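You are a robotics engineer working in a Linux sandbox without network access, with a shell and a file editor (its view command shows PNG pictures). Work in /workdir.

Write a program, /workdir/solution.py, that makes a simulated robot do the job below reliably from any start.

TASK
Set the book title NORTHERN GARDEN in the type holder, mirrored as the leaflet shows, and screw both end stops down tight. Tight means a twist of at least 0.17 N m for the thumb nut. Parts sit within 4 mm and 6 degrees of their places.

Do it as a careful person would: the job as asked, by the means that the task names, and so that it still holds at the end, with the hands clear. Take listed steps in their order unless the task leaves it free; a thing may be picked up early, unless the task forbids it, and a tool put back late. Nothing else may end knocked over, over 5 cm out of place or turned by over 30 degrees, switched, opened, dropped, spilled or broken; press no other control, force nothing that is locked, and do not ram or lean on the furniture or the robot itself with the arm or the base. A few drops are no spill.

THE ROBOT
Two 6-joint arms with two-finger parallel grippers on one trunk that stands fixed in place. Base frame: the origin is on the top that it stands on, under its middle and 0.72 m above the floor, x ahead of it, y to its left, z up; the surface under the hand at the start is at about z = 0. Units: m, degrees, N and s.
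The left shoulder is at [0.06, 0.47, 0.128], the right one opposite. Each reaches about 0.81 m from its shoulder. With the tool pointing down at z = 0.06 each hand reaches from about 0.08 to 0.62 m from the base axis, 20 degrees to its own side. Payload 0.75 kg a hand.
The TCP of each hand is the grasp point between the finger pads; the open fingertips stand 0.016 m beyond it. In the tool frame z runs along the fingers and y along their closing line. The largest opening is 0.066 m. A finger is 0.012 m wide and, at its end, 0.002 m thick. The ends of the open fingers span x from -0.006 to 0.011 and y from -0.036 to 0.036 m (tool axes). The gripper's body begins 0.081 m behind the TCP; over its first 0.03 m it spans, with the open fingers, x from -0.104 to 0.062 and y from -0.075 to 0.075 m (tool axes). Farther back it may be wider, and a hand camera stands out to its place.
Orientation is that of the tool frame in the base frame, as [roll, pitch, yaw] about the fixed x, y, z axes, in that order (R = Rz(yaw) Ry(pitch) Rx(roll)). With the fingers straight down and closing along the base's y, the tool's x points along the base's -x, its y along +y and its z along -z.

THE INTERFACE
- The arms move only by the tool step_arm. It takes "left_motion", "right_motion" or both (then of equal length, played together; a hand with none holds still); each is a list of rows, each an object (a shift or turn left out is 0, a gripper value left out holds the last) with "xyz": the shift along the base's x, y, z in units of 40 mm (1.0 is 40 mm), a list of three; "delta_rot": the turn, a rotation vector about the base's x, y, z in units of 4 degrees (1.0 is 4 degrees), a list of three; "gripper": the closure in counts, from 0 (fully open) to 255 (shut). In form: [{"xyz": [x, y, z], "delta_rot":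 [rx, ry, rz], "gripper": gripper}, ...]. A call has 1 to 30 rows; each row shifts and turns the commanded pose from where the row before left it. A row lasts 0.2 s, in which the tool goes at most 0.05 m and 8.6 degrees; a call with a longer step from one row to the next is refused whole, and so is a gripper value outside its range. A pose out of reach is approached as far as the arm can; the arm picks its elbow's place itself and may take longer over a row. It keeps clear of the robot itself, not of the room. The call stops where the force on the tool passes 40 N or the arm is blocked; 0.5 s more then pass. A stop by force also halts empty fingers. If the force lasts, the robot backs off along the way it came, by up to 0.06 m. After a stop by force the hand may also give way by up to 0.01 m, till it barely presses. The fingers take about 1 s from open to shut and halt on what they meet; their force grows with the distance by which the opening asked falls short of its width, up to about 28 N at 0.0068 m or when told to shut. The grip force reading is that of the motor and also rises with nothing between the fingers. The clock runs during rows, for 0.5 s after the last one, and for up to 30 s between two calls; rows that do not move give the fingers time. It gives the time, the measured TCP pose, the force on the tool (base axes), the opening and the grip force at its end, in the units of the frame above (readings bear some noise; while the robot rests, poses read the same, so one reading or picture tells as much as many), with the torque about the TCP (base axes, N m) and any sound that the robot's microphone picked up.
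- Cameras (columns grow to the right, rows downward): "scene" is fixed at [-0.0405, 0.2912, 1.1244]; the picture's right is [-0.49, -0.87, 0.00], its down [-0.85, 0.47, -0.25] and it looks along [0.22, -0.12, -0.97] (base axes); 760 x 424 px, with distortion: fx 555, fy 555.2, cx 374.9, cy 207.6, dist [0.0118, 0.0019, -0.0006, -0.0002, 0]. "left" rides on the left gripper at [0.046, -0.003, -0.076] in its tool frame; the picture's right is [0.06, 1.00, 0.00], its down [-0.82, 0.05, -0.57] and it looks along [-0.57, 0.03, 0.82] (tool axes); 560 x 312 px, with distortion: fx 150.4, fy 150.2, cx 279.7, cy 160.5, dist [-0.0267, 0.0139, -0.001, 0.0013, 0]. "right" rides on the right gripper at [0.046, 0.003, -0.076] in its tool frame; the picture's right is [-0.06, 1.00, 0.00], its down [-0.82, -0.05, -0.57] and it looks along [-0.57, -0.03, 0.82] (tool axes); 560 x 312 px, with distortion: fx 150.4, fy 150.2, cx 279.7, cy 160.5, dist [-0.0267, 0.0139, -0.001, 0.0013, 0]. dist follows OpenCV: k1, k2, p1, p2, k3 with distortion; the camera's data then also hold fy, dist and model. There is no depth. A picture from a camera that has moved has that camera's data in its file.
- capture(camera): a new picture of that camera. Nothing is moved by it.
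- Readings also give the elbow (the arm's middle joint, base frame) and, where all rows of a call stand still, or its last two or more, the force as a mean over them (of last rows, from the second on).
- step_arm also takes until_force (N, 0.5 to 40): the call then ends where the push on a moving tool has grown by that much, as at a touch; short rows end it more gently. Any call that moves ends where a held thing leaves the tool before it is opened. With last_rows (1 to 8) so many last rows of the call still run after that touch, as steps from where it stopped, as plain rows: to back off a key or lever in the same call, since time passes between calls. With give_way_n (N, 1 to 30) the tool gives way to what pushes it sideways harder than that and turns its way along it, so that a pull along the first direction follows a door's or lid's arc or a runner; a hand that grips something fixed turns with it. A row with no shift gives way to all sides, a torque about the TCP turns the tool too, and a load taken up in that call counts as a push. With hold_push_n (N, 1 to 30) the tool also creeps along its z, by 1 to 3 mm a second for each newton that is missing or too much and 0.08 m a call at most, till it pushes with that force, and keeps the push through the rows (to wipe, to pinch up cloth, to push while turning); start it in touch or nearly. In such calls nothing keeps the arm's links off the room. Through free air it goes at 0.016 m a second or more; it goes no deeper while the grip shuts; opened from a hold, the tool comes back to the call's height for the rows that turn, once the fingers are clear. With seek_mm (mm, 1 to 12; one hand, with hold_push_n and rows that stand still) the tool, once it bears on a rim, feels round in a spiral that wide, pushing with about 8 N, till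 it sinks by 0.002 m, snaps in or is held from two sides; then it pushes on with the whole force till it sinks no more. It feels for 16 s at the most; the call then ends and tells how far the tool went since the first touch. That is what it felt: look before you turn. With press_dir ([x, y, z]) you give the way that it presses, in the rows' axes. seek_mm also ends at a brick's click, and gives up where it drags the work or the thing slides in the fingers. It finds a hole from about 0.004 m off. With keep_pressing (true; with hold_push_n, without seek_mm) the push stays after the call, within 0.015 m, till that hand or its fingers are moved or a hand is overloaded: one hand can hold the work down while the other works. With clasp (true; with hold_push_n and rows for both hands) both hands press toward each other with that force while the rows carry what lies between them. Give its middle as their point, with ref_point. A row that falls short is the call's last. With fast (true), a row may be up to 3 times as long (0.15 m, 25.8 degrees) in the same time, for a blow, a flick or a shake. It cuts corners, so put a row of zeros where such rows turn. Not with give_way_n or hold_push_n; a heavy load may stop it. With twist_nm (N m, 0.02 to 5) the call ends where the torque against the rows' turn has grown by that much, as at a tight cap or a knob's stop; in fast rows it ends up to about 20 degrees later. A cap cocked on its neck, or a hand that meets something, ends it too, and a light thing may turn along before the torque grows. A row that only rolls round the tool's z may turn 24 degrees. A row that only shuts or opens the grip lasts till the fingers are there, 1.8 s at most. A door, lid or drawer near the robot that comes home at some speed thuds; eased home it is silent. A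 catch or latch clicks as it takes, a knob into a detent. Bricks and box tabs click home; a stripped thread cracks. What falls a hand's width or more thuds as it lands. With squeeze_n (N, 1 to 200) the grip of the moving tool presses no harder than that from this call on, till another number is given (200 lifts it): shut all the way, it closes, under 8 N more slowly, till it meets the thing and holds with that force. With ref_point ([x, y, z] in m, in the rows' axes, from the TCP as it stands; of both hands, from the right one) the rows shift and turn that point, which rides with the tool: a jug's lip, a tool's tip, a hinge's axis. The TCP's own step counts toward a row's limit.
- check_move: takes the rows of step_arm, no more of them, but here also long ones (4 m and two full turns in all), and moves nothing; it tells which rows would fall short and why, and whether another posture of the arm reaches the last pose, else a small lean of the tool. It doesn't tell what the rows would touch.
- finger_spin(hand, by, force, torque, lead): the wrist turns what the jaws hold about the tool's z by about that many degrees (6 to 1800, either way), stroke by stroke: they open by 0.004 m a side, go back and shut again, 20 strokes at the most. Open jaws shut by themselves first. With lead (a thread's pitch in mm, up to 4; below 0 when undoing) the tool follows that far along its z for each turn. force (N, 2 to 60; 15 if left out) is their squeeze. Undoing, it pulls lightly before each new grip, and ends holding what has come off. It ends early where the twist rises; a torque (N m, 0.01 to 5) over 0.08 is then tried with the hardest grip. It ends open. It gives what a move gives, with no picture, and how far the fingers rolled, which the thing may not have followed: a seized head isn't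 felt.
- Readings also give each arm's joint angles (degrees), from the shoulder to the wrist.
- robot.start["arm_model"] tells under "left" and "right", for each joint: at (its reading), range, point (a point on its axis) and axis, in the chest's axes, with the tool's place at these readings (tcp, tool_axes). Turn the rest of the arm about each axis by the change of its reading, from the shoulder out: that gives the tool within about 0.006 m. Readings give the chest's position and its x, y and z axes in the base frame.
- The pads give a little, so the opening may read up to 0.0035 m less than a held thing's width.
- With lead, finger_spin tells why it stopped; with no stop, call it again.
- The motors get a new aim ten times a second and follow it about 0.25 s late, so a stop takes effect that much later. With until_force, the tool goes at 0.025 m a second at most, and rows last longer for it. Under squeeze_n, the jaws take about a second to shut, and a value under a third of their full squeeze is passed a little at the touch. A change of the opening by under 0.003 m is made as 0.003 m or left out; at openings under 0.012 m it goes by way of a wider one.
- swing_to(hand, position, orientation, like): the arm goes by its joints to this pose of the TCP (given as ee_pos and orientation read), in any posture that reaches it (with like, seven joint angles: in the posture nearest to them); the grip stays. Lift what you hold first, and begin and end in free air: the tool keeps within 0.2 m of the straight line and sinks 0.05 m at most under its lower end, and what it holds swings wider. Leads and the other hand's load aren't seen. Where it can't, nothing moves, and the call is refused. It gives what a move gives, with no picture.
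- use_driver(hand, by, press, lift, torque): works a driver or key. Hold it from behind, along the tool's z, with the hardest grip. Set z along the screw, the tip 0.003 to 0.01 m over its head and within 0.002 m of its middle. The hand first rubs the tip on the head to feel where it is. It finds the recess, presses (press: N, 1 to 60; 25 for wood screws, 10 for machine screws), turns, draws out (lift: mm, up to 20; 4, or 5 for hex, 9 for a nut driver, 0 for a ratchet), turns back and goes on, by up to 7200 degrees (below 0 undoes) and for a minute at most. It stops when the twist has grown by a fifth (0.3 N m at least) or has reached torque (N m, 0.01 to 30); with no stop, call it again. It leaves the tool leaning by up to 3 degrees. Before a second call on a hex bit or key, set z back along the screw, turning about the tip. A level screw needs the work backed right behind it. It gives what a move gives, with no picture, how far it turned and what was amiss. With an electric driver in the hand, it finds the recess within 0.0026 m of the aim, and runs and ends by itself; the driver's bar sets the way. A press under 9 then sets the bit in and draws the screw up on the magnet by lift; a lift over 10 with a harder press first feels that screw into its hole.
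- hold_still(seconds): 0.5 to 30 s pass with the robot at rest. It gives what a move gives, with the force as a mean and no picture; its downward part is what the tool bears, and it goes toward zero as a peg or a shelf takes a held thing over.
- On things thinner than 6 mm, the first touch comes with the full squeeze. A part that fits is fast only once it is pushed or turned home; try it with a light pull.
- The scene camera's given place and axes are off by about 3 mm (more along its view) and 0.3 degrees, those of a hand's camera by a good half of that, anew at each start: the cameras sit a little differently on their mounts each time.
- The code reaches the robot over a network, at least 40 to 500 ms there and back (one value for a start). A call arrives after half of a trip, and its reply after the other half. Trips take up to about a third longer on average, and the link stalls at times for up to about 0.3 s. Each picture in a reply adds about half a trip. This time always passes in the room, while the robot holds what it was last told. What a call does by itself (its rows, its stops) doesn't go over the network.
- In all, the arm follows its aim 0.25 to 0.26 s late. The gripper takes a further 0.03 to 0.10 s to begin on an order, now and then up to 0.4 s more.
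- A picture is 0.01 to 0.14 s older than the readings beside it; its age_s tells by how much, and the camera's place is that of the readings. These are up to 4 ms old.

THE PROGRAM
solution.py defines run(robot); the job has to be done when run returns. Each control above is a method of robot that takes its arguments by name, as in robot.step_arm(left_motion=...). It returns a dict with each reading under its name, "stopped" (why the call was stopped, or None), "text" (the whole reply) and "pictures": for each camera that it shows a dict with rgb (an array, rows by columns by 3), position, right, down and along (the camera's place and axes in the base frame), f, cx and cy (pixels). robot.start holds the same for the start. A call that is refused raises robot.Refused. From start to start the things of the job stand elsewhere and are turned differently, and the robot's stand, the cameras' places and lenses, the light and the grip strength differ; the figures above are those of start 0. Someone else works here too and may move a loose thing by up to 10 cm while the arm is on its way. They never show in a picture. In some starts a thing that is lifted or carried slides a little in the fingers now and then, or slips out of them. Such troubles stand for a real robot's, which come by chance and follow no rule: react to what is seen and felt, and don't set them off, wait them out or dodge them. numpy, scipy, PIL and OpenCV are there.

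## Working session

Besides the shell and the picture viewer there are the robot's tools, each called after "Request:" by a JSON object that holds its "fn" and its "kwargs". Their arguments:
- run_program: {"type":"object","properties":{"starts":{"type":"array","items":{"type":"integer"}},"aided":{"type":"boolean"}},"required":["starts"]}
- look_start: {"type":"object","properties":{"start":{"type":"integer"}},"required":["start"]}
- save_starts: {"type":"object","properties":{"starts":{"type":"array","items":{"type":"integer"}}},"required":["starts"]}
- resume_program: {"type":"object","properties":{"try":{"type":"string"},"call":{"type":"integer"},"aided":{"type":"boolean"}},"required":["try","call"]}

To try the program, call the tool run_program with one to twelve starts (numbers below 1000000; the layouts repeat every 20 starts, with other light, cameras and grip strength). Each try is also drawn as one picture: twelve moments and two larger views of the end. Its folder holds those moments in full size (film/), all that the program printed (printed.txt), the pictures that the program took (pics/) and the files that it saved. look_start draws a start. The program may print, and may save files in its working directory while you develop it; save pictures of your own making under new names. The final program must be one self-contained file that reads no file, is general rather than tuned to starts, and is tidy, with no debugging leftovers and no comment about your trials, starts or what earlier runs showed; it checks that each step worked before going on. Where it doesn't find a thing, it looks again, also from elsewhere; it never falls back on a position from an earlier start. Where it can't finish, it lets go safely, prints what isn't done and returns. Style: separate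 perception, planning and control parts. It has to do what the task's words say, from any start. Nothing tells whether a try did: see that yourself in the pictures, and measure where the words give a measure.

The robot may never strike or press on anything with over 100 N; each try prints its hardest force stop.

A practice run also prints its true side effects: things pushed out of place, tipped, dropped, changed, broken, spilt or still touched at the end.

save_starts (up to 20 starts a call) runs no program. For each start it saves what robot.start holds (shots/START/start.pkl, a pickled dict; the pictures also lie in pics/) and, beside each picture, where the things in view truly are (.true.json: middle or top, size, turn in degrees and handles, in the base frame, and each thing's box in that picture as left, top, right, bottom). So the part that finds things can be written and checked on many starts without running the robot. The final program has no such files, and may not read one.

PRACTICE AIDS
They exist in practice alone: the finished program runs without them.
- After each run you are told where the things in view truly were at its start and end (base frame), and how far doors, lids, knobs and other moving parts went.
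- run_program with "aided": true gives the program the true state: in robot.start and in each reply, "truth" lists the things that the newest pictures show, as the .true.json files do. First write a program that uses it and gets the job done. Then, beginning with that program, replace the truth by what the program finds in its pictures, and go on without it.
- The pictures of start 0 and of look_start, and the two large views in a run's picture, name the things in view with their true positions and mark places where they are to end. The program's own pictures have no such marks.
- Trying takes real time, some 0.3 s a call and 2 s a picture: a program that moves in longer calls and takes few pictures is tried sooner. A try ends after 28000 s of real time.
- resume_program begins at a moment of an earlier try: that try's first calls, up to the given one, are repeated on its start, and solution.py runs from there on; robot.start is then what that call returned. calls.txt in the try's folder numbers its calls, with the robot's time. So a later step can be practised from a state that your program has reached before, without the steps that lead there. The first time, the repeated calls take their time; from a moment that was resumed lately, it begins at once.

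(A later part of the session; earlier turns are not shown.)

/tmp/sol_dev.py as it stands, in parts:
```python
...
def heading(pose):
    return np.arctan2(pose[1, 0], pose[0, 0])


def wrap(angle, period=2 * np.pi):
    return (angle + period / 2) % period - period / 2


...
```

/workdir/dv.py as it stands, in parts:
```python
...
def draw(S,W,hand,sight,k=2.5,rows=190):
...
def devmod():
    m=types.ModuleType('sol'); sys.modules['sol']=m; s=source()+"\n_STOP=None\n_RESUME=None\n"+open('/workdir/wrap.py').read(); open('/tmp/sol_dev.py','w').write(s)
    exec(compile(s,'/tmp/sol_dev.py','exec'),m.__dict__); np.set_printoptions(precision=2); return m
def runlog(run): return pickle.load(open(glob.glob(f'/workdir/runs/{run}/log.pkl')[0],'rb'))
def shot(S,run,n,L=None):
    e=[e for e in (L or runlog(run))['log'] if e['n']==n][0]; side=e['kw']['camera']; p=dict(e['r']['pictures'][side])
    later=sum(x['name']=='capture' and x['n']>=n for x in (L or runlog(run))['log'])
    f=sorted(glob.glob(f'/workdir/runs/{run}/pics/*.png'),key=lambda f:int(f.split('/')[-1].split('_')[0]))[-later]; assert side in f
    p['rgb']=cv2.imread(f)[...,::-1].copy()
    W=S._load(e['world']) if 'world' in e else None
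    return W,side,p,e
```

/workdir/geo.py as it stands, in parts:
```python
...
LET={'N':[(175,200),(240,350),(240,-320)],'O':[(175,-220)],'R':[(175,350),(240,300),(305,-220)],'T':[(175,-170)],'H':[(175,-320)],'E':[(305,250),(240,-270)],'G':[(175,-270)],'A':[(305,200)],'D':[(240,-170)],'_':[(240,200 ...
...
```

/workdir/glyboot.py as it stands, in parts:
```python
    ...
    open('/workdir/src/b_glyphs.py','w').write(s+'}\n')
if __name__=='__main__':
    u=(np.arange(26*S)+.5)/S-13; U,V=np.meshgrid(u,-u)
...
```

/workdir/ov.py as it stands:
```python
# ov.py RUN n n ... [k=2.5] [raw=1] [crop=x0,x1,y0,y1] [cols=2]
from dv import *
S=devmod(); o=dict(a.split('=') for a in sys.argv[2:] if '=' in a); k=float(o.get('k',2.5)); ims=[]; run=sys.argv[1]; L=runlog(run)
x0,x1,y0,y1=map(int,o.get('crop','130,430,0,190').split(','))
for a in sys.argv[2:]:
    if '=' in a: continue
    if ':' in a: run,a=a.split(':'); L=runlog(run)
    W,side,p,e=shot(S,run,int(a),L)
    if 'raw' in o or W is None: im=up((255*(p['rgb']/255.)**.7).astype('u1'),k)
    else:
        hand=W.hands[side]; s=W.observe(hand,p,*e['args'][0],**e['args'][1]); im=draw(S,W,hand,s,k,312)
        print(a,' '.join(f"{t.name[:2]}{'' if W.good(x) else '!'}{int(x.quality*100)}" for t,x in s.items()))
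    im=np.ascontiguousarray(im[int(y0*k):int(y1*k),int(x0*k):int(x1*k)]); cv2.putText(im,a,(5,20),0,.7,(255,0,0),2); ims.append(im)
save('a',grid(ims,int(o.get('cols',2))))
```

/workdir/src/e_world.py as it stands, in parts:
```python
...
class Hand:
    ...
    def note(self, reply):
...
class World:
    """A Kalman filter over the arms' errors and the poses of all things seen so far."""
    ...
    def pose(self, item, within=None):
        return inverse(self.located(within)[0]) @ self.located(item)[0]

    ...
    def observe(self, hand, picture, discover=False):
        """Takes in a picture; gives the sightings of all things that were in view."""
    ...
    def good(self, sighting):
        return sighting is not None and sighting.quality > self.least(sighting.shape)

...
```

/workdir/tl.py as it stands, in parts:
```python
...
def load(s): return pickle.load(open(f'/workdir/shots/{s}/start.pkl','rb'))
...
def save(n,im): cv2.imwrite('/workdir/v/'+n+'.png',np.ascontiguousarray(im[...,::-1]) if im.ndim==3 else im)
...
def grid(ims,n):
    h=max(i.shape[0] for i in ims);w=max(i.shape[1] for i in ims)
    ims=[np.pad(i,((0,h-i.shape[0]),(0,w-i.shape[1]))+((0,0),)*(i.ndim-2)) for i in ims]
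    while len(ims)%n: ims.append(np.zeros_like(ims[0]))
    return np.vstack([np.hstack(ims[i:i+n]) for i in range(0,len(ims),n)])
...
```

Request:
{"fn": "run_program", "kwargs": {"starts": [0,1,4,5,6,7,8,13]}}

```text
start 0: the program ran to its end; ended at 995 s after 554 calls; force stops 0; side effects: none; picture: runs/017_start0/film.png
truly, at the start (base frame, m): type holder middle [0.22, 0.015, 0.024], turned -90.0 degrees; brass letter middle [0.175, 0.2, 0.02], turned -90.0 degrees; brass letter middle [0.175, -0.22, 0.02], turned -90.0 degrees; brass letter middle [0.175, 0.35, 0.02], turned -90.0 degrees; brass letter middle [0.175, -0.17, 0.02], turned -90.0 degrees; brass letter middle [0.175, -0.32, 0.02], turned -90.0 degrees; brass letter middle [0.305, 0.25, 0.02], turned -90.0 degrees; brass letter middle [0.24, 0.3, 0.02], turned -90.0 degrees; brass letter middle [0.24, 0.35, 0.02], turned -90.0 degrees; blank spacer middle [0.24, 0.2, 0.018], turned -90.0 degrees; brass letter middle [0.175, -0.27, 0.02], turned -90.0 degrees; brass letter middle [0.305, 0.2, 0.02], turned -90.0 degrees; brass letter middle [0.305, -0.22, 0.02], turned -90.0 degrees; brass letter middle [0.24, -0.17, 0.02], turned -90.0 degrees; brass letter middle [0.24, -0.27, 0.02], turned -90.0 degrees; brass letter middle [0.24, -0.32, 0.02], turned -90.0 degrees
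truly, at the end (base frame, m): type holder middle [0.22, 0.015, 0.024], turned -90.0 degrees; brass letter middle [0.241, 0.074, 0.043], turned -90.0 degrees; brass letter middle [0.241, -0.027, 0.043], turned -90.0 degrees; brass letter middle [0.241, -0.009, 0.043], turned -90.0 degrees; brass letter middle [0.241, 0.007, 0.043], turned -90.0 degrees; brass letter middle [0.24, 0.024, 0.043], turned -90.0 degrees; brass letter middle [0.199, 0.043, 0.043], turned -90.0 degrees; brass letter middle [0.241, 0.056, 0.043], turned -90.0 degrees; brass letter middle [0.2, 0.059, 0.043], turned -90.0 degrees; blank spacer middle [0.199, -0.044, 0.041], turned -90.0 degrees; brass letter middle [0.2, -0.027, 0.043], turned -90.0 degrees; brass letter middle [0.199, -0.009, 0.043], turned -90.0 degrees; brass letter middle [0.2, 0.009, 0.043], turned -90.0 degrees; brass letter middle [0.2, 0.026, 0.043], turned -90.0 degrees; brass letter middle [0.241, 0.04, 0.043], turned -90.0 degrees; brass letter middle [0.241, -0.045, 0.043], turned -90.0 degrees
TROUBLE sort 8 of the far row a part is not where it was
TROUBLE setting on the far row's nut the part is not to be found
TROUBLE setting on the far row's nut the part is not to be found
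TROUBLE setting on the far row's nut the part is not to be found
TROUBLE setting on the far row's nut the part is not to be found
Not done: setting on the far row's nut

start 1: the program ran to its end; ended at 373 s after 183 calls; force stops 1, the hardest at 40 N; side effects: type is still touched; picture: runs/017_start1/film.png
truly, at the start (base frame, m): type holder middle [0.22, 0.015, 0.024], turned -90.0 degrees; brass letter middle [0.175, 0.2, 0.02], turned -90.0 degrees; brass letter middle [0.175, -0.22, 0.02], turned -90.0 degrees; brass letter middle [0.175, 0.35, 0.02], turned -90.0 degrees; brass letter middle [0.175, -0.17, 0.02], turned -90.0 degrees; brass letter middle [0.175, -0.32, 0.02], turned -90.0 degrees; brass letter middle [0.305, 0.25, 0.02], turned -90.0 degrees; brass letter middle [0.24, 0.3, 0.02], turned -90.0 degrees; brass letter middle [0.24, 0.35, 0.02], turned -90.0 degrees; blank spacer middle [0.24, 0.2, 0.018], turned -90.0 degrees; brass letter middle [0.175, -0.27, 0.02], turned -90.0 degrees; brass letter middle [0.305, 0.2, 0.02], turned -90.0 degrees; brass letter middle [0.305, -0.22, 0.02], turned -90.0 degrees; brass letter middle [0.24, -0.17, 0.02], turned -90.0 degrees; brass letter middle [0.24, -0.27, 0.02], turned -90.0 degrees; brass letter middle [0.24, -0.32, 0.02], turned -90.0 degrees
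truly, at the end (base frame, m): type holder middle [0.219, 0.011, 0.024], turned -91.0 degrees; brass letter middle [0.175, 0.2, 0.02], turned -90.0 degrees; brass letter middle [0.239, -0.031, 0.043], turned -90.0 degrees; brass letter middle [0.24, -0.013, 0.043], turned -90.0 degrees; brass letter middle [0.246, -0.344, 0.196], turned 179.0 degrees; brass letter middle [0.175, -0.32, 0.02], turned -90.0 degrees; brass letter middle [0.24, 0.3, 0.02], turned -90.0 degrees; brass letter middle [0.24, 0.35, 0.02], turned -90.0 degrees; blank spacer middle [0.24, 0.2, 0.018], turned -90.0 degrees; brass letter middle [0.175, -0.27, 0.02], turned -90.0 degrees; brass letter middle [0.305, 0.2, 0.02], turned -90.0 degrees; brass letter middle [0.305, -0.22, 0.02], turned -90.0 degrees; brass letter middle [0.24, -0.17, 0.02], turned -90.0 degrees; brass letter middle [0.24, -0.27, 0.02], turned -90.0 degrees; brass letter middle [0.239, -0.05, 0.043], turned -91.0 degrees; blank spacer middle [0.175, 0.3, 0.018], turned -90.0 degrees
TROUBLE sort 1 of the far row a sort does not go into its row
TROUBLE sort 1 of the far row a sort does not go into its row
TROUBLE sort 1 of the far row a part has shifted in the fingers
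TROUBLE sort 4 of the far row a part has shifted in the fingers
TROUBLE sort 4 of the far row a part has shifted in the fingers
TROUBLE sort 4 of the far row a part has shifted in the fingers
TROUBLE sort 4 of the far row a part has shifted in the fingers
Not done: sort 4 of the far row

start 4: the program ran to its end; ended at 503 s after 258 calls; force stops 0; side effects: none; picture: runs/017_start4/film.png
truly, at the start (base frame, m): type holder middle [0.22, 0.015, 0.024], turned -90.0 degrees; brass letter middle [0.175, 0.2, 0.02], turned -90.0 degrees; brass letter middle [0.175, -0.22, 0.02], turned -90.0 degrees; brass letter middle [0.175, 0.35, 0.02], turned -90.0 degrees; brass letter middle [0.175, -0.17, 0.02], turned -90.0 degrees; brass letter middle [0.175, -0.32, 0.02], turned -90.0 degrees; brass letter middle [0.305, 0.25, 0.02], turned -90.0 degrees; brass letter middle [0.24, 0.3, 0.02], turned -90.0 degrees; brass letter middle [0.24, 0.35, 0.02], turned -90.0 degrees; blank spacer middle [0.24, 0.2, 0.018], turned -90.0 degrees; brass letter middle [0.175, -0.27, 0.02], turned -90.0 degrees; brass letter middle [0.305, 0.2, 0.02], turned -90.0 degrees; brass letter middle [0.305, -0.22, 0.02], turned -90.0 degrees; brass letter middle [0.24, -0.17, 0.02], turned -90.0 degrees; brass letter middle [0.24, -0.27, 0.02], turned -90.0 degrees; brass letter middle [0.24, -0.32, 0.02], turned -90.0 degrees
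truly, at the end (base frame, m): type holder middle [0.22, 0.015, 0.024], turned -90.0 degrees; brass letter middle [0.175, 0.2, 0.02], turned -90.0 degrees; brass letter middle [0.24, -0.027, 0.043], turned -90.0 degrees; brass letter middle [0.241, -0.009, 0.043], turned -90.0 degrees; brass letter middle [0.241, 0.007, 0.043], turned -90.0 degrees; brass letter middle [0.241, 0.024, 0.043], turned -90.0 degrees; brass letter middle [0.305, 0.25, 0.02], turned -90.0 degrees; brass letter middle [0.241, 0.056, 0.043], turned -90.0 degrees; brass letter middle [0.241, 0.074, 0.043], turned -91.0 degrees; blank spacer middle [0.24, 0.2, 0.018], turned -90.0 degrees; brass letter middle [0.175, -0.27, 0.02], turned -90.0 degrees; brass letter middle [0.305, 0.2, 0.02], turned -90.0 degrees; brass letter middle [0.305, -0.22, 0.02], turned -90.0 degrees; brass letter middle [0.24, -0.17, 0.02], turned -90.0 degrees; brass letter middle [0.241, 0.04, 0.043], turned -90.0 degrees; brass letter middle [0.241, -0.045, 0.043], turned -90.0 degrees
TROUBLE sort 1 of the near row the part is not to be found
TROUBLE sort 1 of the near row the part is not to be found
TROUBLE sort 1 of the near row the part is not to be found
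TROUBLE sort 1 of the near row the part is not to be found
Not done: sort 1 of the near row

start 5: the program ran to its end; ended at 811 s after 448 calls; force stops 0; side effects: none; picture: runs/017_start5/film.png
truly, at the start (base frame, m): type holder middle [0.22, 0.015, 0.024], turned -90.0 degrees; brass letter middle [0.175, 0.2, 0.02], turned -90.0 degrees; brass letter middle [0.175, -0.22, 0.02], turned -90.0 degrees; brass letter middle [0.175, 0.35, 0.02], turned -90.0 degrees; brass letter middle [0.175, -0.17, 0.02], turned -90.0 degrees; brass letter middle [0.175, -0.32, 0.02], turned -90.0 degrees; brass letter middle [0.305, 0.25, 0.02], turned -90.0 degrees; brass letter middle [0.24, 0.3, 0.02], turned -90.0 degrees; brass letter middle [0.24, 0.35, 0.02], turned -90.0 degrees; blank spacer middle [0.24, 0.2, 0.018], turned -90.0 degrees; brass letter middle [0.175, -0.27, 0.02], turned -90.0 degrees; brass letter middle [0.305, 0.2, 0.02], turned -90.0 degrees; brass letter middle [0.305, -0.22, 0.02], turned -90.0 degrees; brass letter middle [0.24, -0.17, 0.02], turned -90.0 degrees; brass letter middle [0.24, -0.27, 0.02], turned -90.0 degrees; brass letter middle [0.24, -0.32, 0.02], turned -90.0 degrees
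truly, at the end (base frame, m): type holder middle [0.22, 0.015, 0.024], turned -90.0 degrees; brass letter middle [0.199, 0.059, 0.043], turned -90.0 degrees; brass letter middle [0.24, -0.027, 0.043], turned -90.0 degrees; brass letter middle [0.241, -0.009, 0.043], turned -90.0 degrees; brass letter middle [0.24, 0.007, 0.043], turned -90.0 degrees; brass letter middle [0.24, 0.024, 0.043], turned -90.0 degrees; brass letter middle [0.199, 0.042, 0.043], turned -90.0 degrees; brass letter middle [0.24, 0.056, 0.043], turned -90.0 degrees; brass letter middle [0.24, 0.075, 0.043], turned -90.0 degrees; blank spacer middle [0.24, 0.2, 0.018], turned -90.0 degrees; brass letter middle [0.2, -0.027, 0.043], turned -90.0 degrees; brass letter middle [0.2, -0.009, 0.043], turned -90.0 degrees; brass letter middle [0.2, 0.009, 0.043], turned -90.0 degrees; brass letter middle [0.199, 0.026, 0.043], turned -90.0 degrees; brass letter middle [0.24, 0.04, 0.043], turned -90.0 degrees; brass letter middle [0.24, -0.045, 0.043], turned -90.0 degrees
TROUBLE sort 8 of the near row the part is not to be found
TROUBLE sort 8 of the near row the part is not to be found
TROUBLE sort 8 of the near row the part is not to be found
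TROUBLE sort 8 of the near row the part is not to be found
Not done: sort 8 of the near row

start 6: the program ran to its end; ended at 511 s after 268 calls; force stops 0; side effects: type is still touched; picture: runs/017_start6/film.png
truly, at the start (base frame, m): type holder middle [0.22, 0.015, 0.024], turned -90.0 degrees; brass letter middle [0.175, 0.2, 0.02], turned -90.0 degrees; brass letter middle [0.175, -0.22, 0.02], turned -90.0 degrees; brass letter middle [0.175, 0.35, 0.02], turned -90.0 degrees; brass letter middle [0.175, -0.17, 0.02], turned -90.0 degrees; brass letter middle [0.175, -0.32, 0.02], turned -90.0 degrees; brass letter middle [0.305, 0.25, 0.02], turned -90.0 degrees; brass letter middle [0.24, 0.3, 0.02], turned -90.0 degrees; brass letter middle [0.24, 0.35, 0.02], turned -90.0 degrees; blank spacer middle [0.24, 0.2, 0.018], turned -90.0 degrees; brass letter middle [0.175, -0.27, 0.02], turned -90.0 degrees; brass letter middle [0.305, 0.2, 0.02], turned -90.0 degrees; brass letter middle [0.305, -0.22, 0.02], turned -90.0 degrees; brass letter middle [0.24, -0.17, 0.02], turned -90.0 degrees; brass letter middle [0.24, -0.27, 0.02], turned -90.0 degrees; brass letter middle [0.24, -0.32, 0.02], turned -90.0 degrees
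truly, at the end (base frame, m): type holder middle [0.22, 0.015, 0.024], turned -90.0 degrees; brass letter middle [0.242, 0.33, 0.18], turned 0.0 degrees; brass letter middle [0.241, -0.027, 0.043], turned -90.0 degrees; brass letter middle [0.241, -0.009, 0.043], turned -90.0 degrees; brass letter middle [0.241, 0.007, 0.043], turned -90.0 degrees; brass letter middle [0.241, 0.024, 0.043], turned -90.0 degrees; brass letter middle [0.305, 0.25, 0.02], turned -90.0 degrees; brass letter middle [0.241, 0.056, 0.043], turned -90.0 degrees; brass letter middle [0.241, 0.074, 0.043], turned -90.0 degrees; blank spacer middle [0.24, 0.2, 0.018], turned -90.0 degrees; brass letter middle [0.175, -0.27, 0.02], turned -90.0 degrees; brass letter middle [0.305, 0.2, 0.02], turned -90.0 degrees; brass letter middle [0.305, -0.22, 0.02], turned -90.0 degrees; brass letter middle [0.24, -0.17, 0.02], turned -90.0 degrees; brass letter middle [0.241, 0.04, 0.043], turned -90.0 degrees; brass letter middle [0.241, -0.045, 0.043], turned -90.0 degrees
TROUBLE sort 1 of the near row the part is not to be found
TROUBLE sort 1 of the near row the part is not to be found
TROUBLE sort 2 of the near row a part has shifted in the fingers
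TROUBLE sort 2 of the near row a part has shifted in the fingers
TROUBLE sort 2 of the near row a part has shifted in the fingers
TROUBLE sort 2 of the near row a part has shifted in the fingers
Not done: sort 2 of the near row

start 7: the program ran to its end; ended at 451 s after 222 calls; force stops 0; side effects: type is still touched; picture: runs/017_start7/film.png
truly, at the start (base frame, m): type holder middle [0.22, 0.015, 0.024], turned -90.0 degrees; brass letter middle [0.175, 0.2, 0.02], turned -90.0 degrees; brass letter middle [0.175, -0.22, 0.02], turned -90.0 degrees; brass letter middle [0.175, 0.35, 0.02], turned -90.0 degrees; brass letter middle [0.175, -0.17, 0.02], turned -90.0 degrees; brass letter middle [0.175, -0.32, 0.02], turned -90.0 degrees; brass letter middle [0.305, 0.25, 0.02], turned -90.0 degrees; brass letter middle [0.24, 0.3, 0.02], turned -90.0 degrees; brass letter middle [0.24, 0.35, 0.02], turned -90.0 degrees; blank spacer middle [0.24, 0.2, 0.018], turned -90.0 degrees; brass letter middle [0.175, -0.27, 0.02], turned -90.0 degrees; brass letter middle [0.305, 0.2, 0.02], turned -90.0 degrees; brass letter middle [0.305, -0.22, 0.02], turned -90.0 degrees; brass letter middle [0.24, -0.17, 0.02], turned -90.0 degrees; brass letter middle [0.24, -0.27, 0.02], turned -90.0 degrees; brass letter middle [0.24, -0.32, 0.02], turned -90.0 degrees
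truly, at the end (base frame, m): type holder middle [0.22, 0.015, 0.024], turned -90.0 degrees; brass letter middle [0.175, 0.2, 0.02], turned -90.0 degrees; brass letter middle [0.241, -0.027, 0.043], turned -90.0 degrees; brass letter middle [0.241, -0.009, 0.043], turned -90.0 degrees; brass letter middle [0.241, 0.007, 0.043], turned -90.0 degrees; brass letter middle [0.24, 0.024, 0.043], turned -90.0 degrees; brass letter middle [0.305, 0.25, 0.02], turned -90.0 degrees; brass letter middle [0.323, 0.286, 0.02], turned -90.0 degrees; brass letter middle [0.244, 0.332, 0.183], turned 1.0 degrees; blank spacer middle [0.24, 0.2, 0.018], turned -90.0 degrees; brass letter middle [0.175, -0.27, 0.02], turned -90.0 degrees; brass letter middle [0.305, 0.2, 0.02], turned -90.0 degrees; brass letter middle [0.241, 0.056, 0.043], turned -90.0 degrees; brass letter middle [0.24, -0.17, 0.02], turned -90.0 degrees; brass letter middle [0.241, 0.04, 0.043], turned -90.0 degrees; brass letter middle [0.241, -0.045, 0.043], turned -90.0 degrees
TROUBLE sort 7 of the far row a part is not where it was
TROUBLE sort 8 of the far row a part has shifted in the fingers
TROUBLE sort 8 of the far row a part has shifted in the fingers
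TROUBLE sort 8 of the far row a part has shifted in the fingers
TROUBLE sort 8 of the far row a part has shifted in the fingers
Not done: sort 8 of the far row

start 8: the program ran to its end; ended at 528 s after 289 calls; force stops 0; side effects: none; picture: runs/017_start8/film.png
truly, at the start (base frame, m): type holder middle [0.22, 0.015, 0.024], turned -90.0 degrees; brass letter middle [0.175, 0.2, 0.02], turned -90.0 degrees; brass letter middle [0.175, -0.22, 0.02], turned -90.0 degrees; brass letter middle [0.175, 0.35, 0.02], turned -90.0 degrees; brass letter middle [0.175, -0.17, 0.02], turned -90.0 degrees; brass letter middle [0.175, -0.32, 0.02], turned -90.0 degrees; brass letter middle [0.305, 0.25, 0.02], turned -90.0 degrees; brass letter middle [0.24, 0.3, 0.02], turned -90.0 degrees; brass letter middle [0.24, 0.35, 0.02], turned -90.0 degrees; blank spacer middle [0.24, 0.2, 0.018], turned -90.0 degrees; brass letter middle [0.175, -0.27, 0.02], turned -90.0 degrees; brass letter middle [0.305, 0.2, 0.02], turned -90.0 degrees; brass letter middle [0.305, -0.22, 0.02], turned -90.0 degrees; brass letter middle [0.24, -0.17, 0.02], turned -90.0 degrees; brass letter middle [0.24, -0.27, 0.02], turned -90.0 degrees; brass letter middle [0.24, -0.32, 0.02], turned -90.0 degrees
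truly, at the end (base frame, m): type holder middle [0.22, 0.015, 0.024], turned -90.0 degrees; brass letter middle [0.175, 0.2, 0.02], turned -90.0 degrees; brass letter middle [0.24, -0.027, 0.043], turned -90.0 degrees; brass letter middle [0.241, -0.009, 0.043], turned -90.0 degrees; brass letter middle [0.24, 0.007, 0.043], turned -90.0 degrees; brass letter middle [0.24, 0.023, 0.043], turned -90.0 degrees; brass letter middle [0.305, 0.25, 0.02], turned -90.0 degrees; brass letter middle [0.24, 0.3, 0.02], turned -90.0 degrees; brass letter middle [0.24, 0.074, 0.043], turned -91.0 degrees; blank spacer middle [0.24, 0.2, 0.018], turned -90.0 degrees; brass letter middle [0.175, -0.27, 0.02], turned -90.0 degrees; brass letter middle [0.305, 0.2, 0.02], turned -90.0 degrees; brass letter middle [0.24, 0.056, 0.043], turned -90.0 degrees; brass letter middle [0.24, -0.17, 0.02], turned -90.0 degrees; brass letter middle [0.24, 0.04, 0.043], turned -90.0 degrees; brass letter middle [0.24, -0.046, 0.043], turned -90.0 degrees
TROUBLE sort 1 of the near row the part is not to be found
TROUBLE sort 1 of the near row the part is not to be found
TROUBLE sort 1 of the near row the part is not to be found
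TROUBLE sort 1 of the near row the part is not to be found
Not done: sort 1 of the near row

start 13: the program ran to its end; ended at 287 s after 153 calls; force stops 0; side effects: type is still touched; picture: runs/017_start13/film.png
truly, at the start (base frame, m): type holder middle [0.22, 0.015, 0.024], turned -90.0 degrees; brass letter middle [0.175, 0.2, 0.02], turned -90.0 degrees; brass letter middle [0.175, -0.22, 0.02], turned -90.0 degrees; brass letter middle [0.175, 0.35, 0.02], turned -90.0 degrees; brass letter middle [0.175, -0.17, 0.02], turned -90.0 degrees; brass letter middle [0.175, -0.32, 0.02], turned -90.0 degrees; brass letter middle [0.305, 0.25, 0.02], turned -90.0 degrees; brass letter middle [0.24, 0.3, 0.02], turned -90.0 degrees; brass letter middle [0.24, 0.35, 0.02], turned -90.0 degrees; blank spacer middle [0.24, 0.2, 0.018], turned -90.0 degrees; brass letter middle [0.175, -0.27, 0.02], turned -90.0 degrees; brass letter middle [0.305, 0.2, 0.02], turned -90.0 degrees; brass letter middle [0.305, -0.22, 0.02], turned -90.0 degrees; brass letter middle [0.24, -0.17, 0.02], turned -90.0 degrees; brass letter middle [0.24, -0.27, 0.02], turned -90.0 degrees; brass letter middle [0.24, -0.32, 0.02], turned -90.0 degrees
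truly, at the end (base frame, m): type holder middle [0.22, 0.015, 0.024], turned -90.0 degrees; brass letter middle [0.175, 0.2, 0.02], turned -90.0 degrees; brass letter middle [0.241, -0.027, 0.043], turned -90.0 degrees; brass letter middle [0.241, -0.009, 0.043], turned -90.0 degrees; brass letter middle [0.24, 0.007, 0.043], turned -90.0 degrees; brass letter middle [0.24, 0.024, 0.043], turned -90.0 degrees; brass letter middle [0.305, 0.25, 0.02], turned -90.0 degrees; brass letter middle [0.25, 0.332, 0.182], turned 1.0 degrees; brass letter middle [0.24, 0.35, 0.02], turned -90.0 degrees; blank spacer middle [0.24, 0.2, 0.018], turned -90.0 degrees; brass letter middle [0.175, -0.27, 0.02], turned -90.0 degrees; brass letter middle [0.305, 0.2, 0.02], turned -90.0 degrees; brass letter middle [0.305, -0.22, 0.02], turned -90.0 degrees; brass letter middle [0.24, -0.17, 0.02], turned -90.0 degrees; brass letter middle [0.24, 0.04, 0.043], turned -90.0 degrees; brass letter middle [0.24, -0.045, 0.043], turned -90.0 degrees
TROUBLE sort 7 of the far row a part has shifted in the fingers
TROUBLE sort 7 of the far row a part has shifted in the fingers
TROUBLE sort 7 of the far row a part has shifted in the fingers
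TROUBLE sort 7 of the far row a part has shifted in the fingers
Not done: sort 7 of the far row
```

```bash
cd /workdir; head -48 runs/017_start1/trace.txt | cut -c1-150; for s in 1 6 7 13; do echo == $s; grep -B4 -m1 "TROUBLE sort [2-8].*shifted" runs/017_start$s/trace.txt; done
```

```text
[26] checkpoint
[26] --- N right [ 237.8 -304.1]
[29]   grasp [-0.9 -0.2  0.8 -0.3  0.1 -0. ]
[32]   look ho0.46 N0.89 [ 4.2  0.1 31. ]
[36]   look ho0.46 N0.89 [ 4.3  0.2 31. ]
[36]   aimed [ 2.   3.9 13.1 -0.4 -7.7  0.4] [0.  0.5 2. ]
[37]   pushed [ 1.5  4.4  8.   0.3 -0.4 -0.3] [-0.2 -1.8  8.8]
[40]   look ho0.47 N0.83 [ 4.4  0.2 31.2]
[41]   aimed [-2.4  4.  13.2  0.2  7.9  0.1] [-2.5 -6.4 -1.7]
[42]   pushed [-0.8  3.7  7.7  0.5  0.2  0.3] [1.5 4.9 2.9]
[45]   look ho0.58 N0.89 [ 4.6  0.1 31. ]
[46]   aimed [ 2.8  3.1 13.5  0.  -8.   0.1] [ 2.2  5.7 -1.9]
[47]   pushed [ 0.4  5.1  8.   0.7 -0.5 -0.1] [-3.7 -7.3  2.2]
[50]   look ho0.49 N0.81 [ 4.7  0.2 31.1]
[55]   aimed [-1.5  4.1 13.9  0.   7.8 -0.2] [-1.8 -0.8  0.8]
[56]   pushed [-1.1  3.9  7.9  0.9 -0.1  0.2] [2.3 6.1 4.8]
[57] TROUBLE sort 1 of the far row a sort does not go into its row
[57] checkpoint 122.00
[59]   look ho0.57 N0.86 [ 5.2  0.3 30.6]
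[61]   look ho0.60 N0.85 [ 5.3  0.2 30.4]
[62]   aimed [ 3.5  3.1 14.7 -0.2 -8.  -0.1] [1.8 2.4 0.4]
[63]   pushed [-0.4  5.9  8.   1.1 -0.5  0.2] [-1.9 -6.4  4.9]
[66]   look ho0.51 N0.84 [ 5.7  0.2 30. ]
[67]   aimed [-2.6  2.8 14.6  0.1  8.  -0.2] [-0.2 -0.5  0.7]
[68]   pushed [-1.4  5.5  8.8  0.6 -0.4  0.3] [1.8 5.2 7.6]
[71]   look ho0.57 N0.84 [ 5.9  0.3 29.7]
[72]   aimed [ 2.8  3.1 13.1 -0.5 -7.9  0.2] [-0.2  1.3 -1.8]
[73]   pushed [ 1.6  4.8  8.6  0.7 -0.3 -0.1] [-3.4 -7.3  3.1]
[76]   look ho0.51 N0.77 [ 6.   0.1 29.6]
[79]   aimed [-1.8  3.5 15.3 -0.   7.8 -0.2] [-2.  -3.8 -1.8]
[80]   pushed [-0.5  6.7  8.3  1.4 -0.3  0.3] [3.1 6.3 6.5]
[81] TROUBLE sort 1 of the far row a sort does not go into its row
[81] checkpoint 169.60
[83]   look ho0.58 N0.74 [ 7.2  0.1 29.2]
[87]   look ho0.57 N0.76 [ 7.4  0.1 29. ]
[88]   aimed [ 3.4  2.6 12.5 -0.2 -8.1 -0.2] [ 0.9  4.  -0.3]
[89]   pushed [ 1.   6.7  8.7  1.1 -0.5  0. ] [-3.3 -6.4  6.8]
[92]   look ho0.54 N0.64 [ 7.7  0.1 28.5]
[93]   aimed [-2.1  2.1 13.1 -0.5  8.1  0.1] [-2.8 -5.1 -1. ]
[94]   pushed [-0.4  6.4  9.   1.1 -0.2 -0.1] [3.6 6.7 4.2]
[97]   look ho0.59 N0.68 [ 8.8  0.1 28.2]
[98]   aimed [ 2.4  2.6 13.6 -0.2 -8.  -0.5] [ 2.4  7.2 -1.4]
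[99]   pushed [ 0.5  6.6  8.8  1.1 -0.6  0. ] [-2.9 -7.   4.7]
[102]   look ho0.58 N0.55 [ 8.8  0.1 28.2]
[102] TROUBLE sort 1 of the far row a part has shifted in the fingers
[102] checkpoint
[104]   look ho0.59 N0.69 [ 8.9  0.  28.2]
[106]   look ho0.62 N0.68 [ 9.  -0.  28.1]
== 1
[168]   look ho0.85 T0.89 [ 6.9  0.1 29.8]
[173]   aimed [ 3.1  3.4 15.   0.5 -8.1 -0. ] [ 2.5  8.6 21.9]
[174]   pushed [ 1.   0.9 -2.6 -1.1 -7.7  0.2] [-0.2  0.4  4.5] stopped in row 6 (right hand): the force on the tool passed its limit at 40 N (the readings are from after the stop); the commanded pose is now the measured one
[175]   look ho0.87 T0.47 [ 6.9  0.1 29.8]
[175] TROUBLE sort 4 of the far row a part has shifted in the fingers
== 6
[249] --- N left [177.4 199.6]
[252]   grasp [-0.5  0.4  0.3 -0.1 -0.2  0. ]
[255]   look ho0.71 N0.76 [ 4.5 -0.1 31. ]
[258]   look ho0.76 N0.57 [ 4.5 -0.1 31. ]
[258] TROUBLE sort 2 of the near row a part has shifted in the fingers
== 7
[199] --- N left [243.7 348. ]
[205]   grasp [ 0.1  0.5 -0.2  0.  -0.   0. ]
[208]   look N0.77 ho0.77 [ 1.3  0.1 31.1]
[212]   look N0.55 ho0.77 [ 1.3  0.1 31.1]
[212] TROUBLE sort 8 of the far row a part has shifted in the fingers
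== 13
[133] --- R left [236.2 301. ]
[139]   grasp [ 0.4 -1.6 -0.2  0.3  0.2  0.2]
[142]   look R0.60 ho0.68 [ 1.4 -0.2 30.2]
[145]   look R0.51 ho0.65 [ 1.4 -0.2 30.2]
[145] TROUBLE sort 7 of the far row a part has shifted in the fingers
```

```bash
cd /workdir && rm -f v/a.png; python ov.py 017_start1 28 32 36 40 017_start6:258 017_start7:212 017_start13:142 145 k=2.5 crop=160,400,20,180 cols=3
```

```text
28 P90 E93 N92 H86 fi97 fi93
32 ho46 nu98 nu95 nu95 N89
36 ho46 nu96 nu92 nu93 N88
40 ho47 nu89 nu89 N83
258 R92 N87 ho76 N!57 st76 st80  80
212 R86 N!55 ho77 T84 st83 R87 E84 O82 H82
142 R59 ho68 R82 st74 N88 T81 O76 H69
145 R!50 ho65 R79 st73 N90 E84 T82 O72 H76
```

View /workdir/v/a.png

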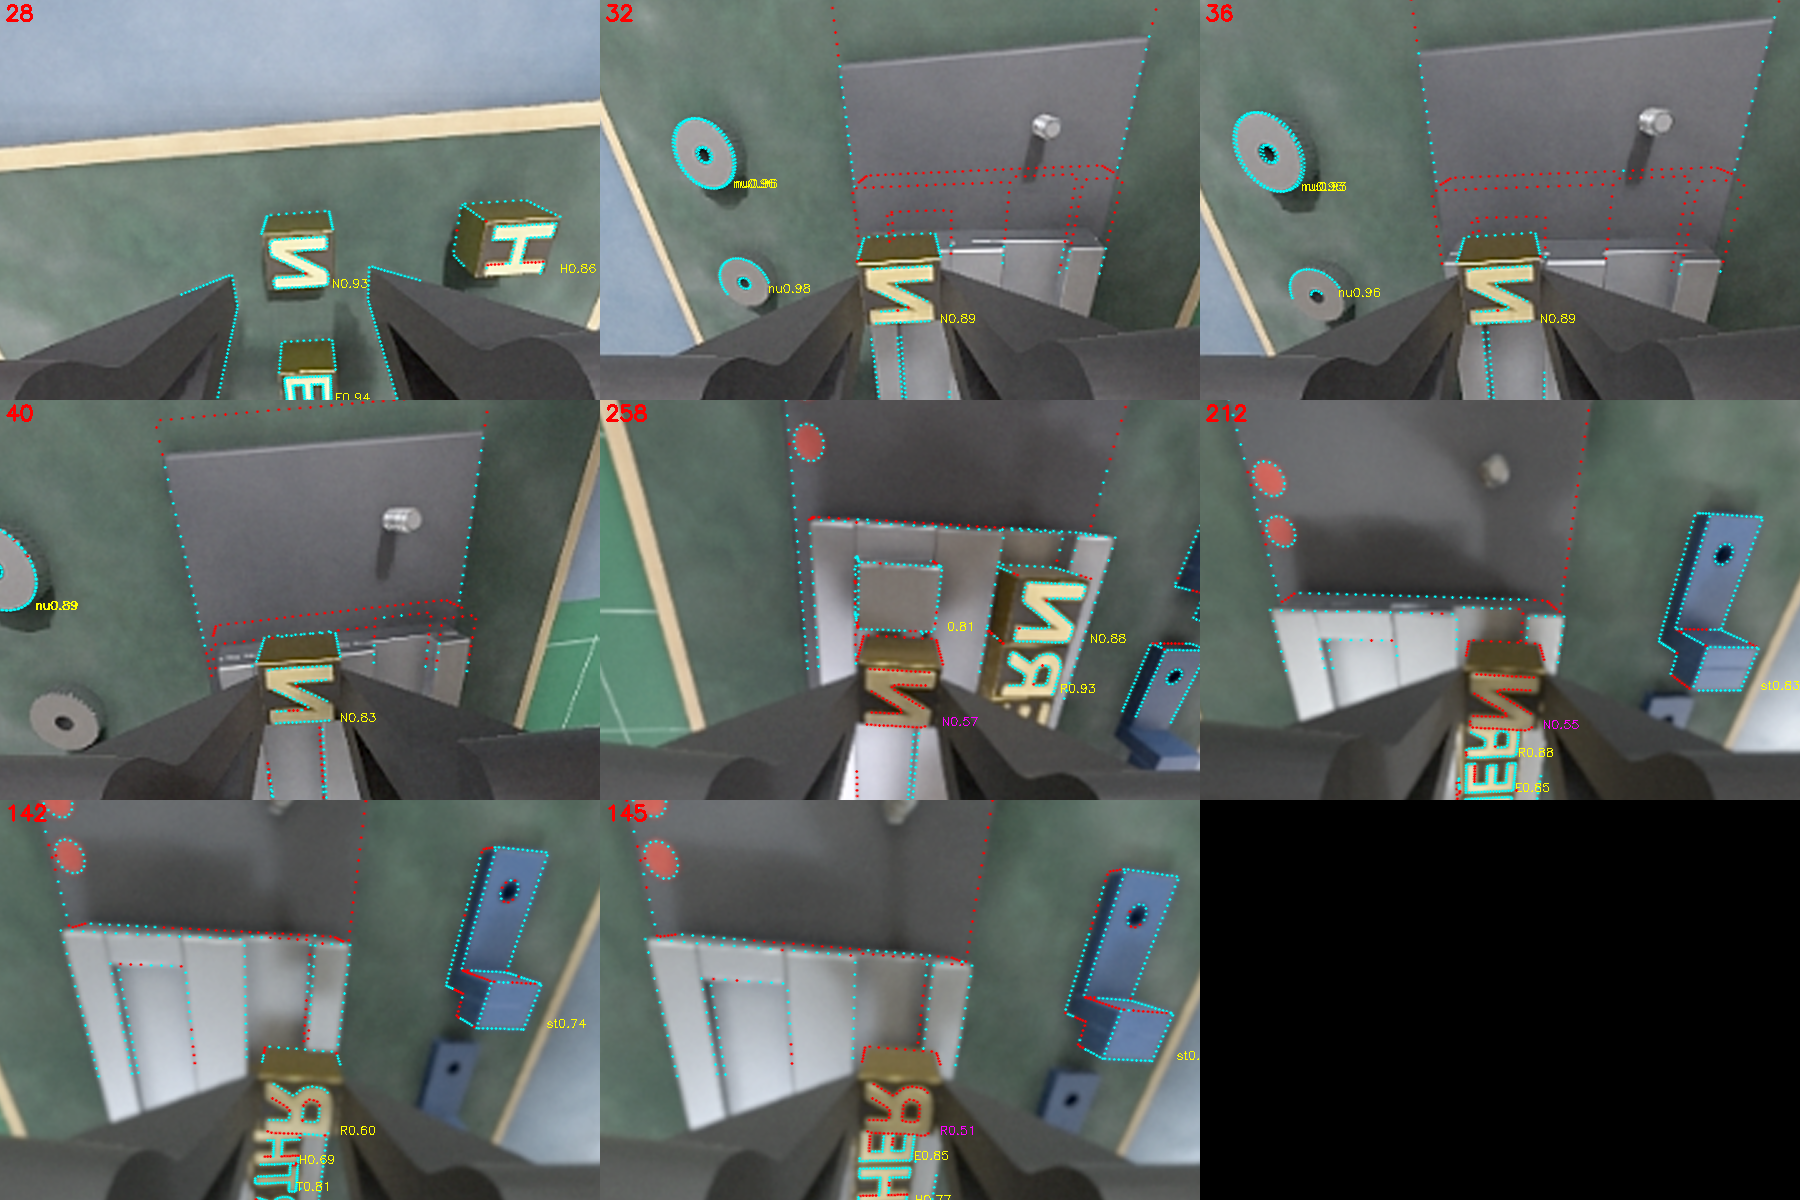

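```bash
cd /workdir && cat > sv.py <<'E'
# replay surveys: sv.py [-v] [n=26] RUN...
from dv import *
from geo import LET
S=devmod(); S.World.observe=S._observe
TR={**{k.replace('_',' '):v for k,v in LET.items()},'holder':[(220,15)],'stop':[(328,110),(328,40)],'nut':[(328,-40),(328,-95)]}
def start_of(run,L):
    st=dict(L['start']); st['pictures']={}
    for c in('left','right'):
        j=json.load(open(f'/workdir/runs/{run}/pics/000_{c}.json')); st['pictures'][c]=j
    return st
import json
def pictures(run,most=12):
    L=runlog(run); st=start_of(run,L); out=[]; last=None
    for e in L['log']:
        if e['name']=='capture':
            _,side,p,_=shot(S,run,e['n'],L); out.append((e['n'],side,p,last[side]))
            if len(out)>=most: break
        else: last={**(last or {}),**{s:e['r'] for s in S.SIDES}}
    return st,out
def judge(W):
    P=[];Q=[];ya=[];miss=[];used=set()
    for n,ps in TR.items():
        for q in ps:
            c=[t for t in W.things if t.name==n and np.linalg.norm(W.pose(t)[:2,3]-q)<22]
            if c: P.append(W.pose(c[0])[:2,3]);Q.append(q);ya.append(0 if n=='nut' else np.degrees(S.wrap(S.heading(W.pose(c[0])),np.pi)));used.add(c[0])
            else: miss.append((n,q))
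    P,Q=np.array(P)@[1,1j],np.array(Q)@[1,1j]; c=np.polyfit(Q,P,1); e=abs(np.polyval(c,Q)-P); ya=np.array(ya)-np.degrees(np.angle(c[0]))
    return f"scale {abs(c[0]):.3f} err {e.max():.1f} yaw {abs(ya).max():.1f} missing {miss} extra {[(t.name,W.pose(t)[:2,3].round()) for t in W.things if t not in used]}"
def one(run,v=False,show=()):
    st,P=pictures(run); W=S.World(st); o=''; ims=[]; t0=time.time()
    for n,side,p,r in P:
        hand=W.hands[side]; hand.note(r); old=set(W.things); s=W.observe(hand,p,discover=True)
        if v: o+=f"{n} {side[0]} "+' '.join(f"{'+' if t not in old else ''}{t.name[:2].replace(' ','_')}{'' if W.good(x) else '!'}{int(x.quality*100)}" for t,x in s.items() if t.name!='finger')+'\n'
        if n in show: ims.append(draw(S,W,hand,s,2))
    if ims: save('a',grid(ims,1 if len(ims)<3 else 2))
    return o+f'{run} {time.time()-t0:.0f}s '+judge(W)
if __name__=='__main__':
    runs=[r.split('/')[-1] for a in sys.argv[1:] if not a.startswith('-') and not a.isdigit() for r in sorted(glob.glob('/workdir/runs/'+a))]
    if len(runs)>1:
        import multiprocessing as mp
        with mp.Pool(2) as p:
            for o in p.imap(one,runs): print(o,flush=True)
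    else: print(one(runs[0],True,[int(a) for a in sys.argv[1:] if a.isdigit()]))
E
export OMP_NUM_THREADS=1 OPENBLAS_NUM_THREADS=1; python sv.py '017*' '013*'; python sv.py 017_start1 20 22 24 26
```

```text
017_start0 13s scale 1.000 err 1.4 yaw 2.2 missing [] extra []
017_start1 14s scale 0.978 err 13.7 yaw 1.9 missing [] extra [('nut', array([326., -79.])), ('D', array([ 238., -154.]))]
017_start13 11s scale 0.999 err 0.8 yaw 2.0 missing [('E', (305, 250)), (' ', (240, 200)), (' ', (175, 300)), ('C', (175, 250))] extra [('P', array([293., 249.]))]
017_start4 13s scale 1.001 err 0.7 yaw 2.1 missing [(' ', (240, 200)), (' ', (175, 300))] extra []
017_start5 12s scale 1.002 err 0.6 yaw 1.9 missing [(' ', (240, 200))] extra []
017_start6 9s scale 1.001 err 0.4 yaw 1.4 missing [(' ', (240, 200)), (' ', (175, 300))] extra []
017_start7 12s scale 1.000 err 2.2 yaw 2.1 missing [(' ', (240, 200)), (' ', (175, 300))] extra []
017_start8 10s scale 0.998 err 2.3 yaw 1.6 missing [('N', (175, 200)), ('R', (240, 300)), ('E', (305, 250)), (' ', (240, 200)), (' ', (175, 300)), ('B', (240, 250)), ('C', (175, 250))] extra []
013_start1 11s scale 1.004 err 0.7 yaw 1.3 missing [(' ', (240, 200))] extra []
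013_start2 11s scale 1.000 err 2.2 yaw 2.0 missing [(' ', (240, 200)), (' ', (175, 300))] extra []
013_start3 11s scale 0.999 err 0.7 yaw 1.9 missing [(' ', (240, 200)), (' ', (175, 300))] extra []
3 l +A92 +E91
5 l E94 +R96 +B95 +N91
7 l E93 R93 B97 N97 +ho88 +C97 +N96 +R95 +_90
9 l N94 ho84 C86 N87 R85 _98
11 l A82 E90 R84 B92 N76 ho81 C80 N81 _95 +_97 +st90 +st87 +D87
13 l A84 E87 ho60 st84 st77 +nu98 +nu97 +F82
16 r nu92 nu!17 R81 +F91 +nu90
18 r ho47 st43 D!26 nu99 R96 F92 +P95 +E95 +N93 +D92
20 r ho57 E94 N94 +O96 +G93 +T92 +H91
22 r B!35 ho55 N!35 _!45 st!30 nu97 nu97 F87 nu97 N94 O97 G96 T96 H94 E90
24 r A!25 E!52 ho58 _!49 D!25 nu97 nu98 R96 F92 nu98 P97 E96 N93 D83 O84 G88 T91
26 r A!55 ho47 st!39 st!39 nu98 nu98 R96 F93 nu98
017_start1 12s scale 0.978 err 13.7 yaw 1.9 missing [] extra [('nut', array([326., -79.])), ('D', array([ 238., -154.]))]
```

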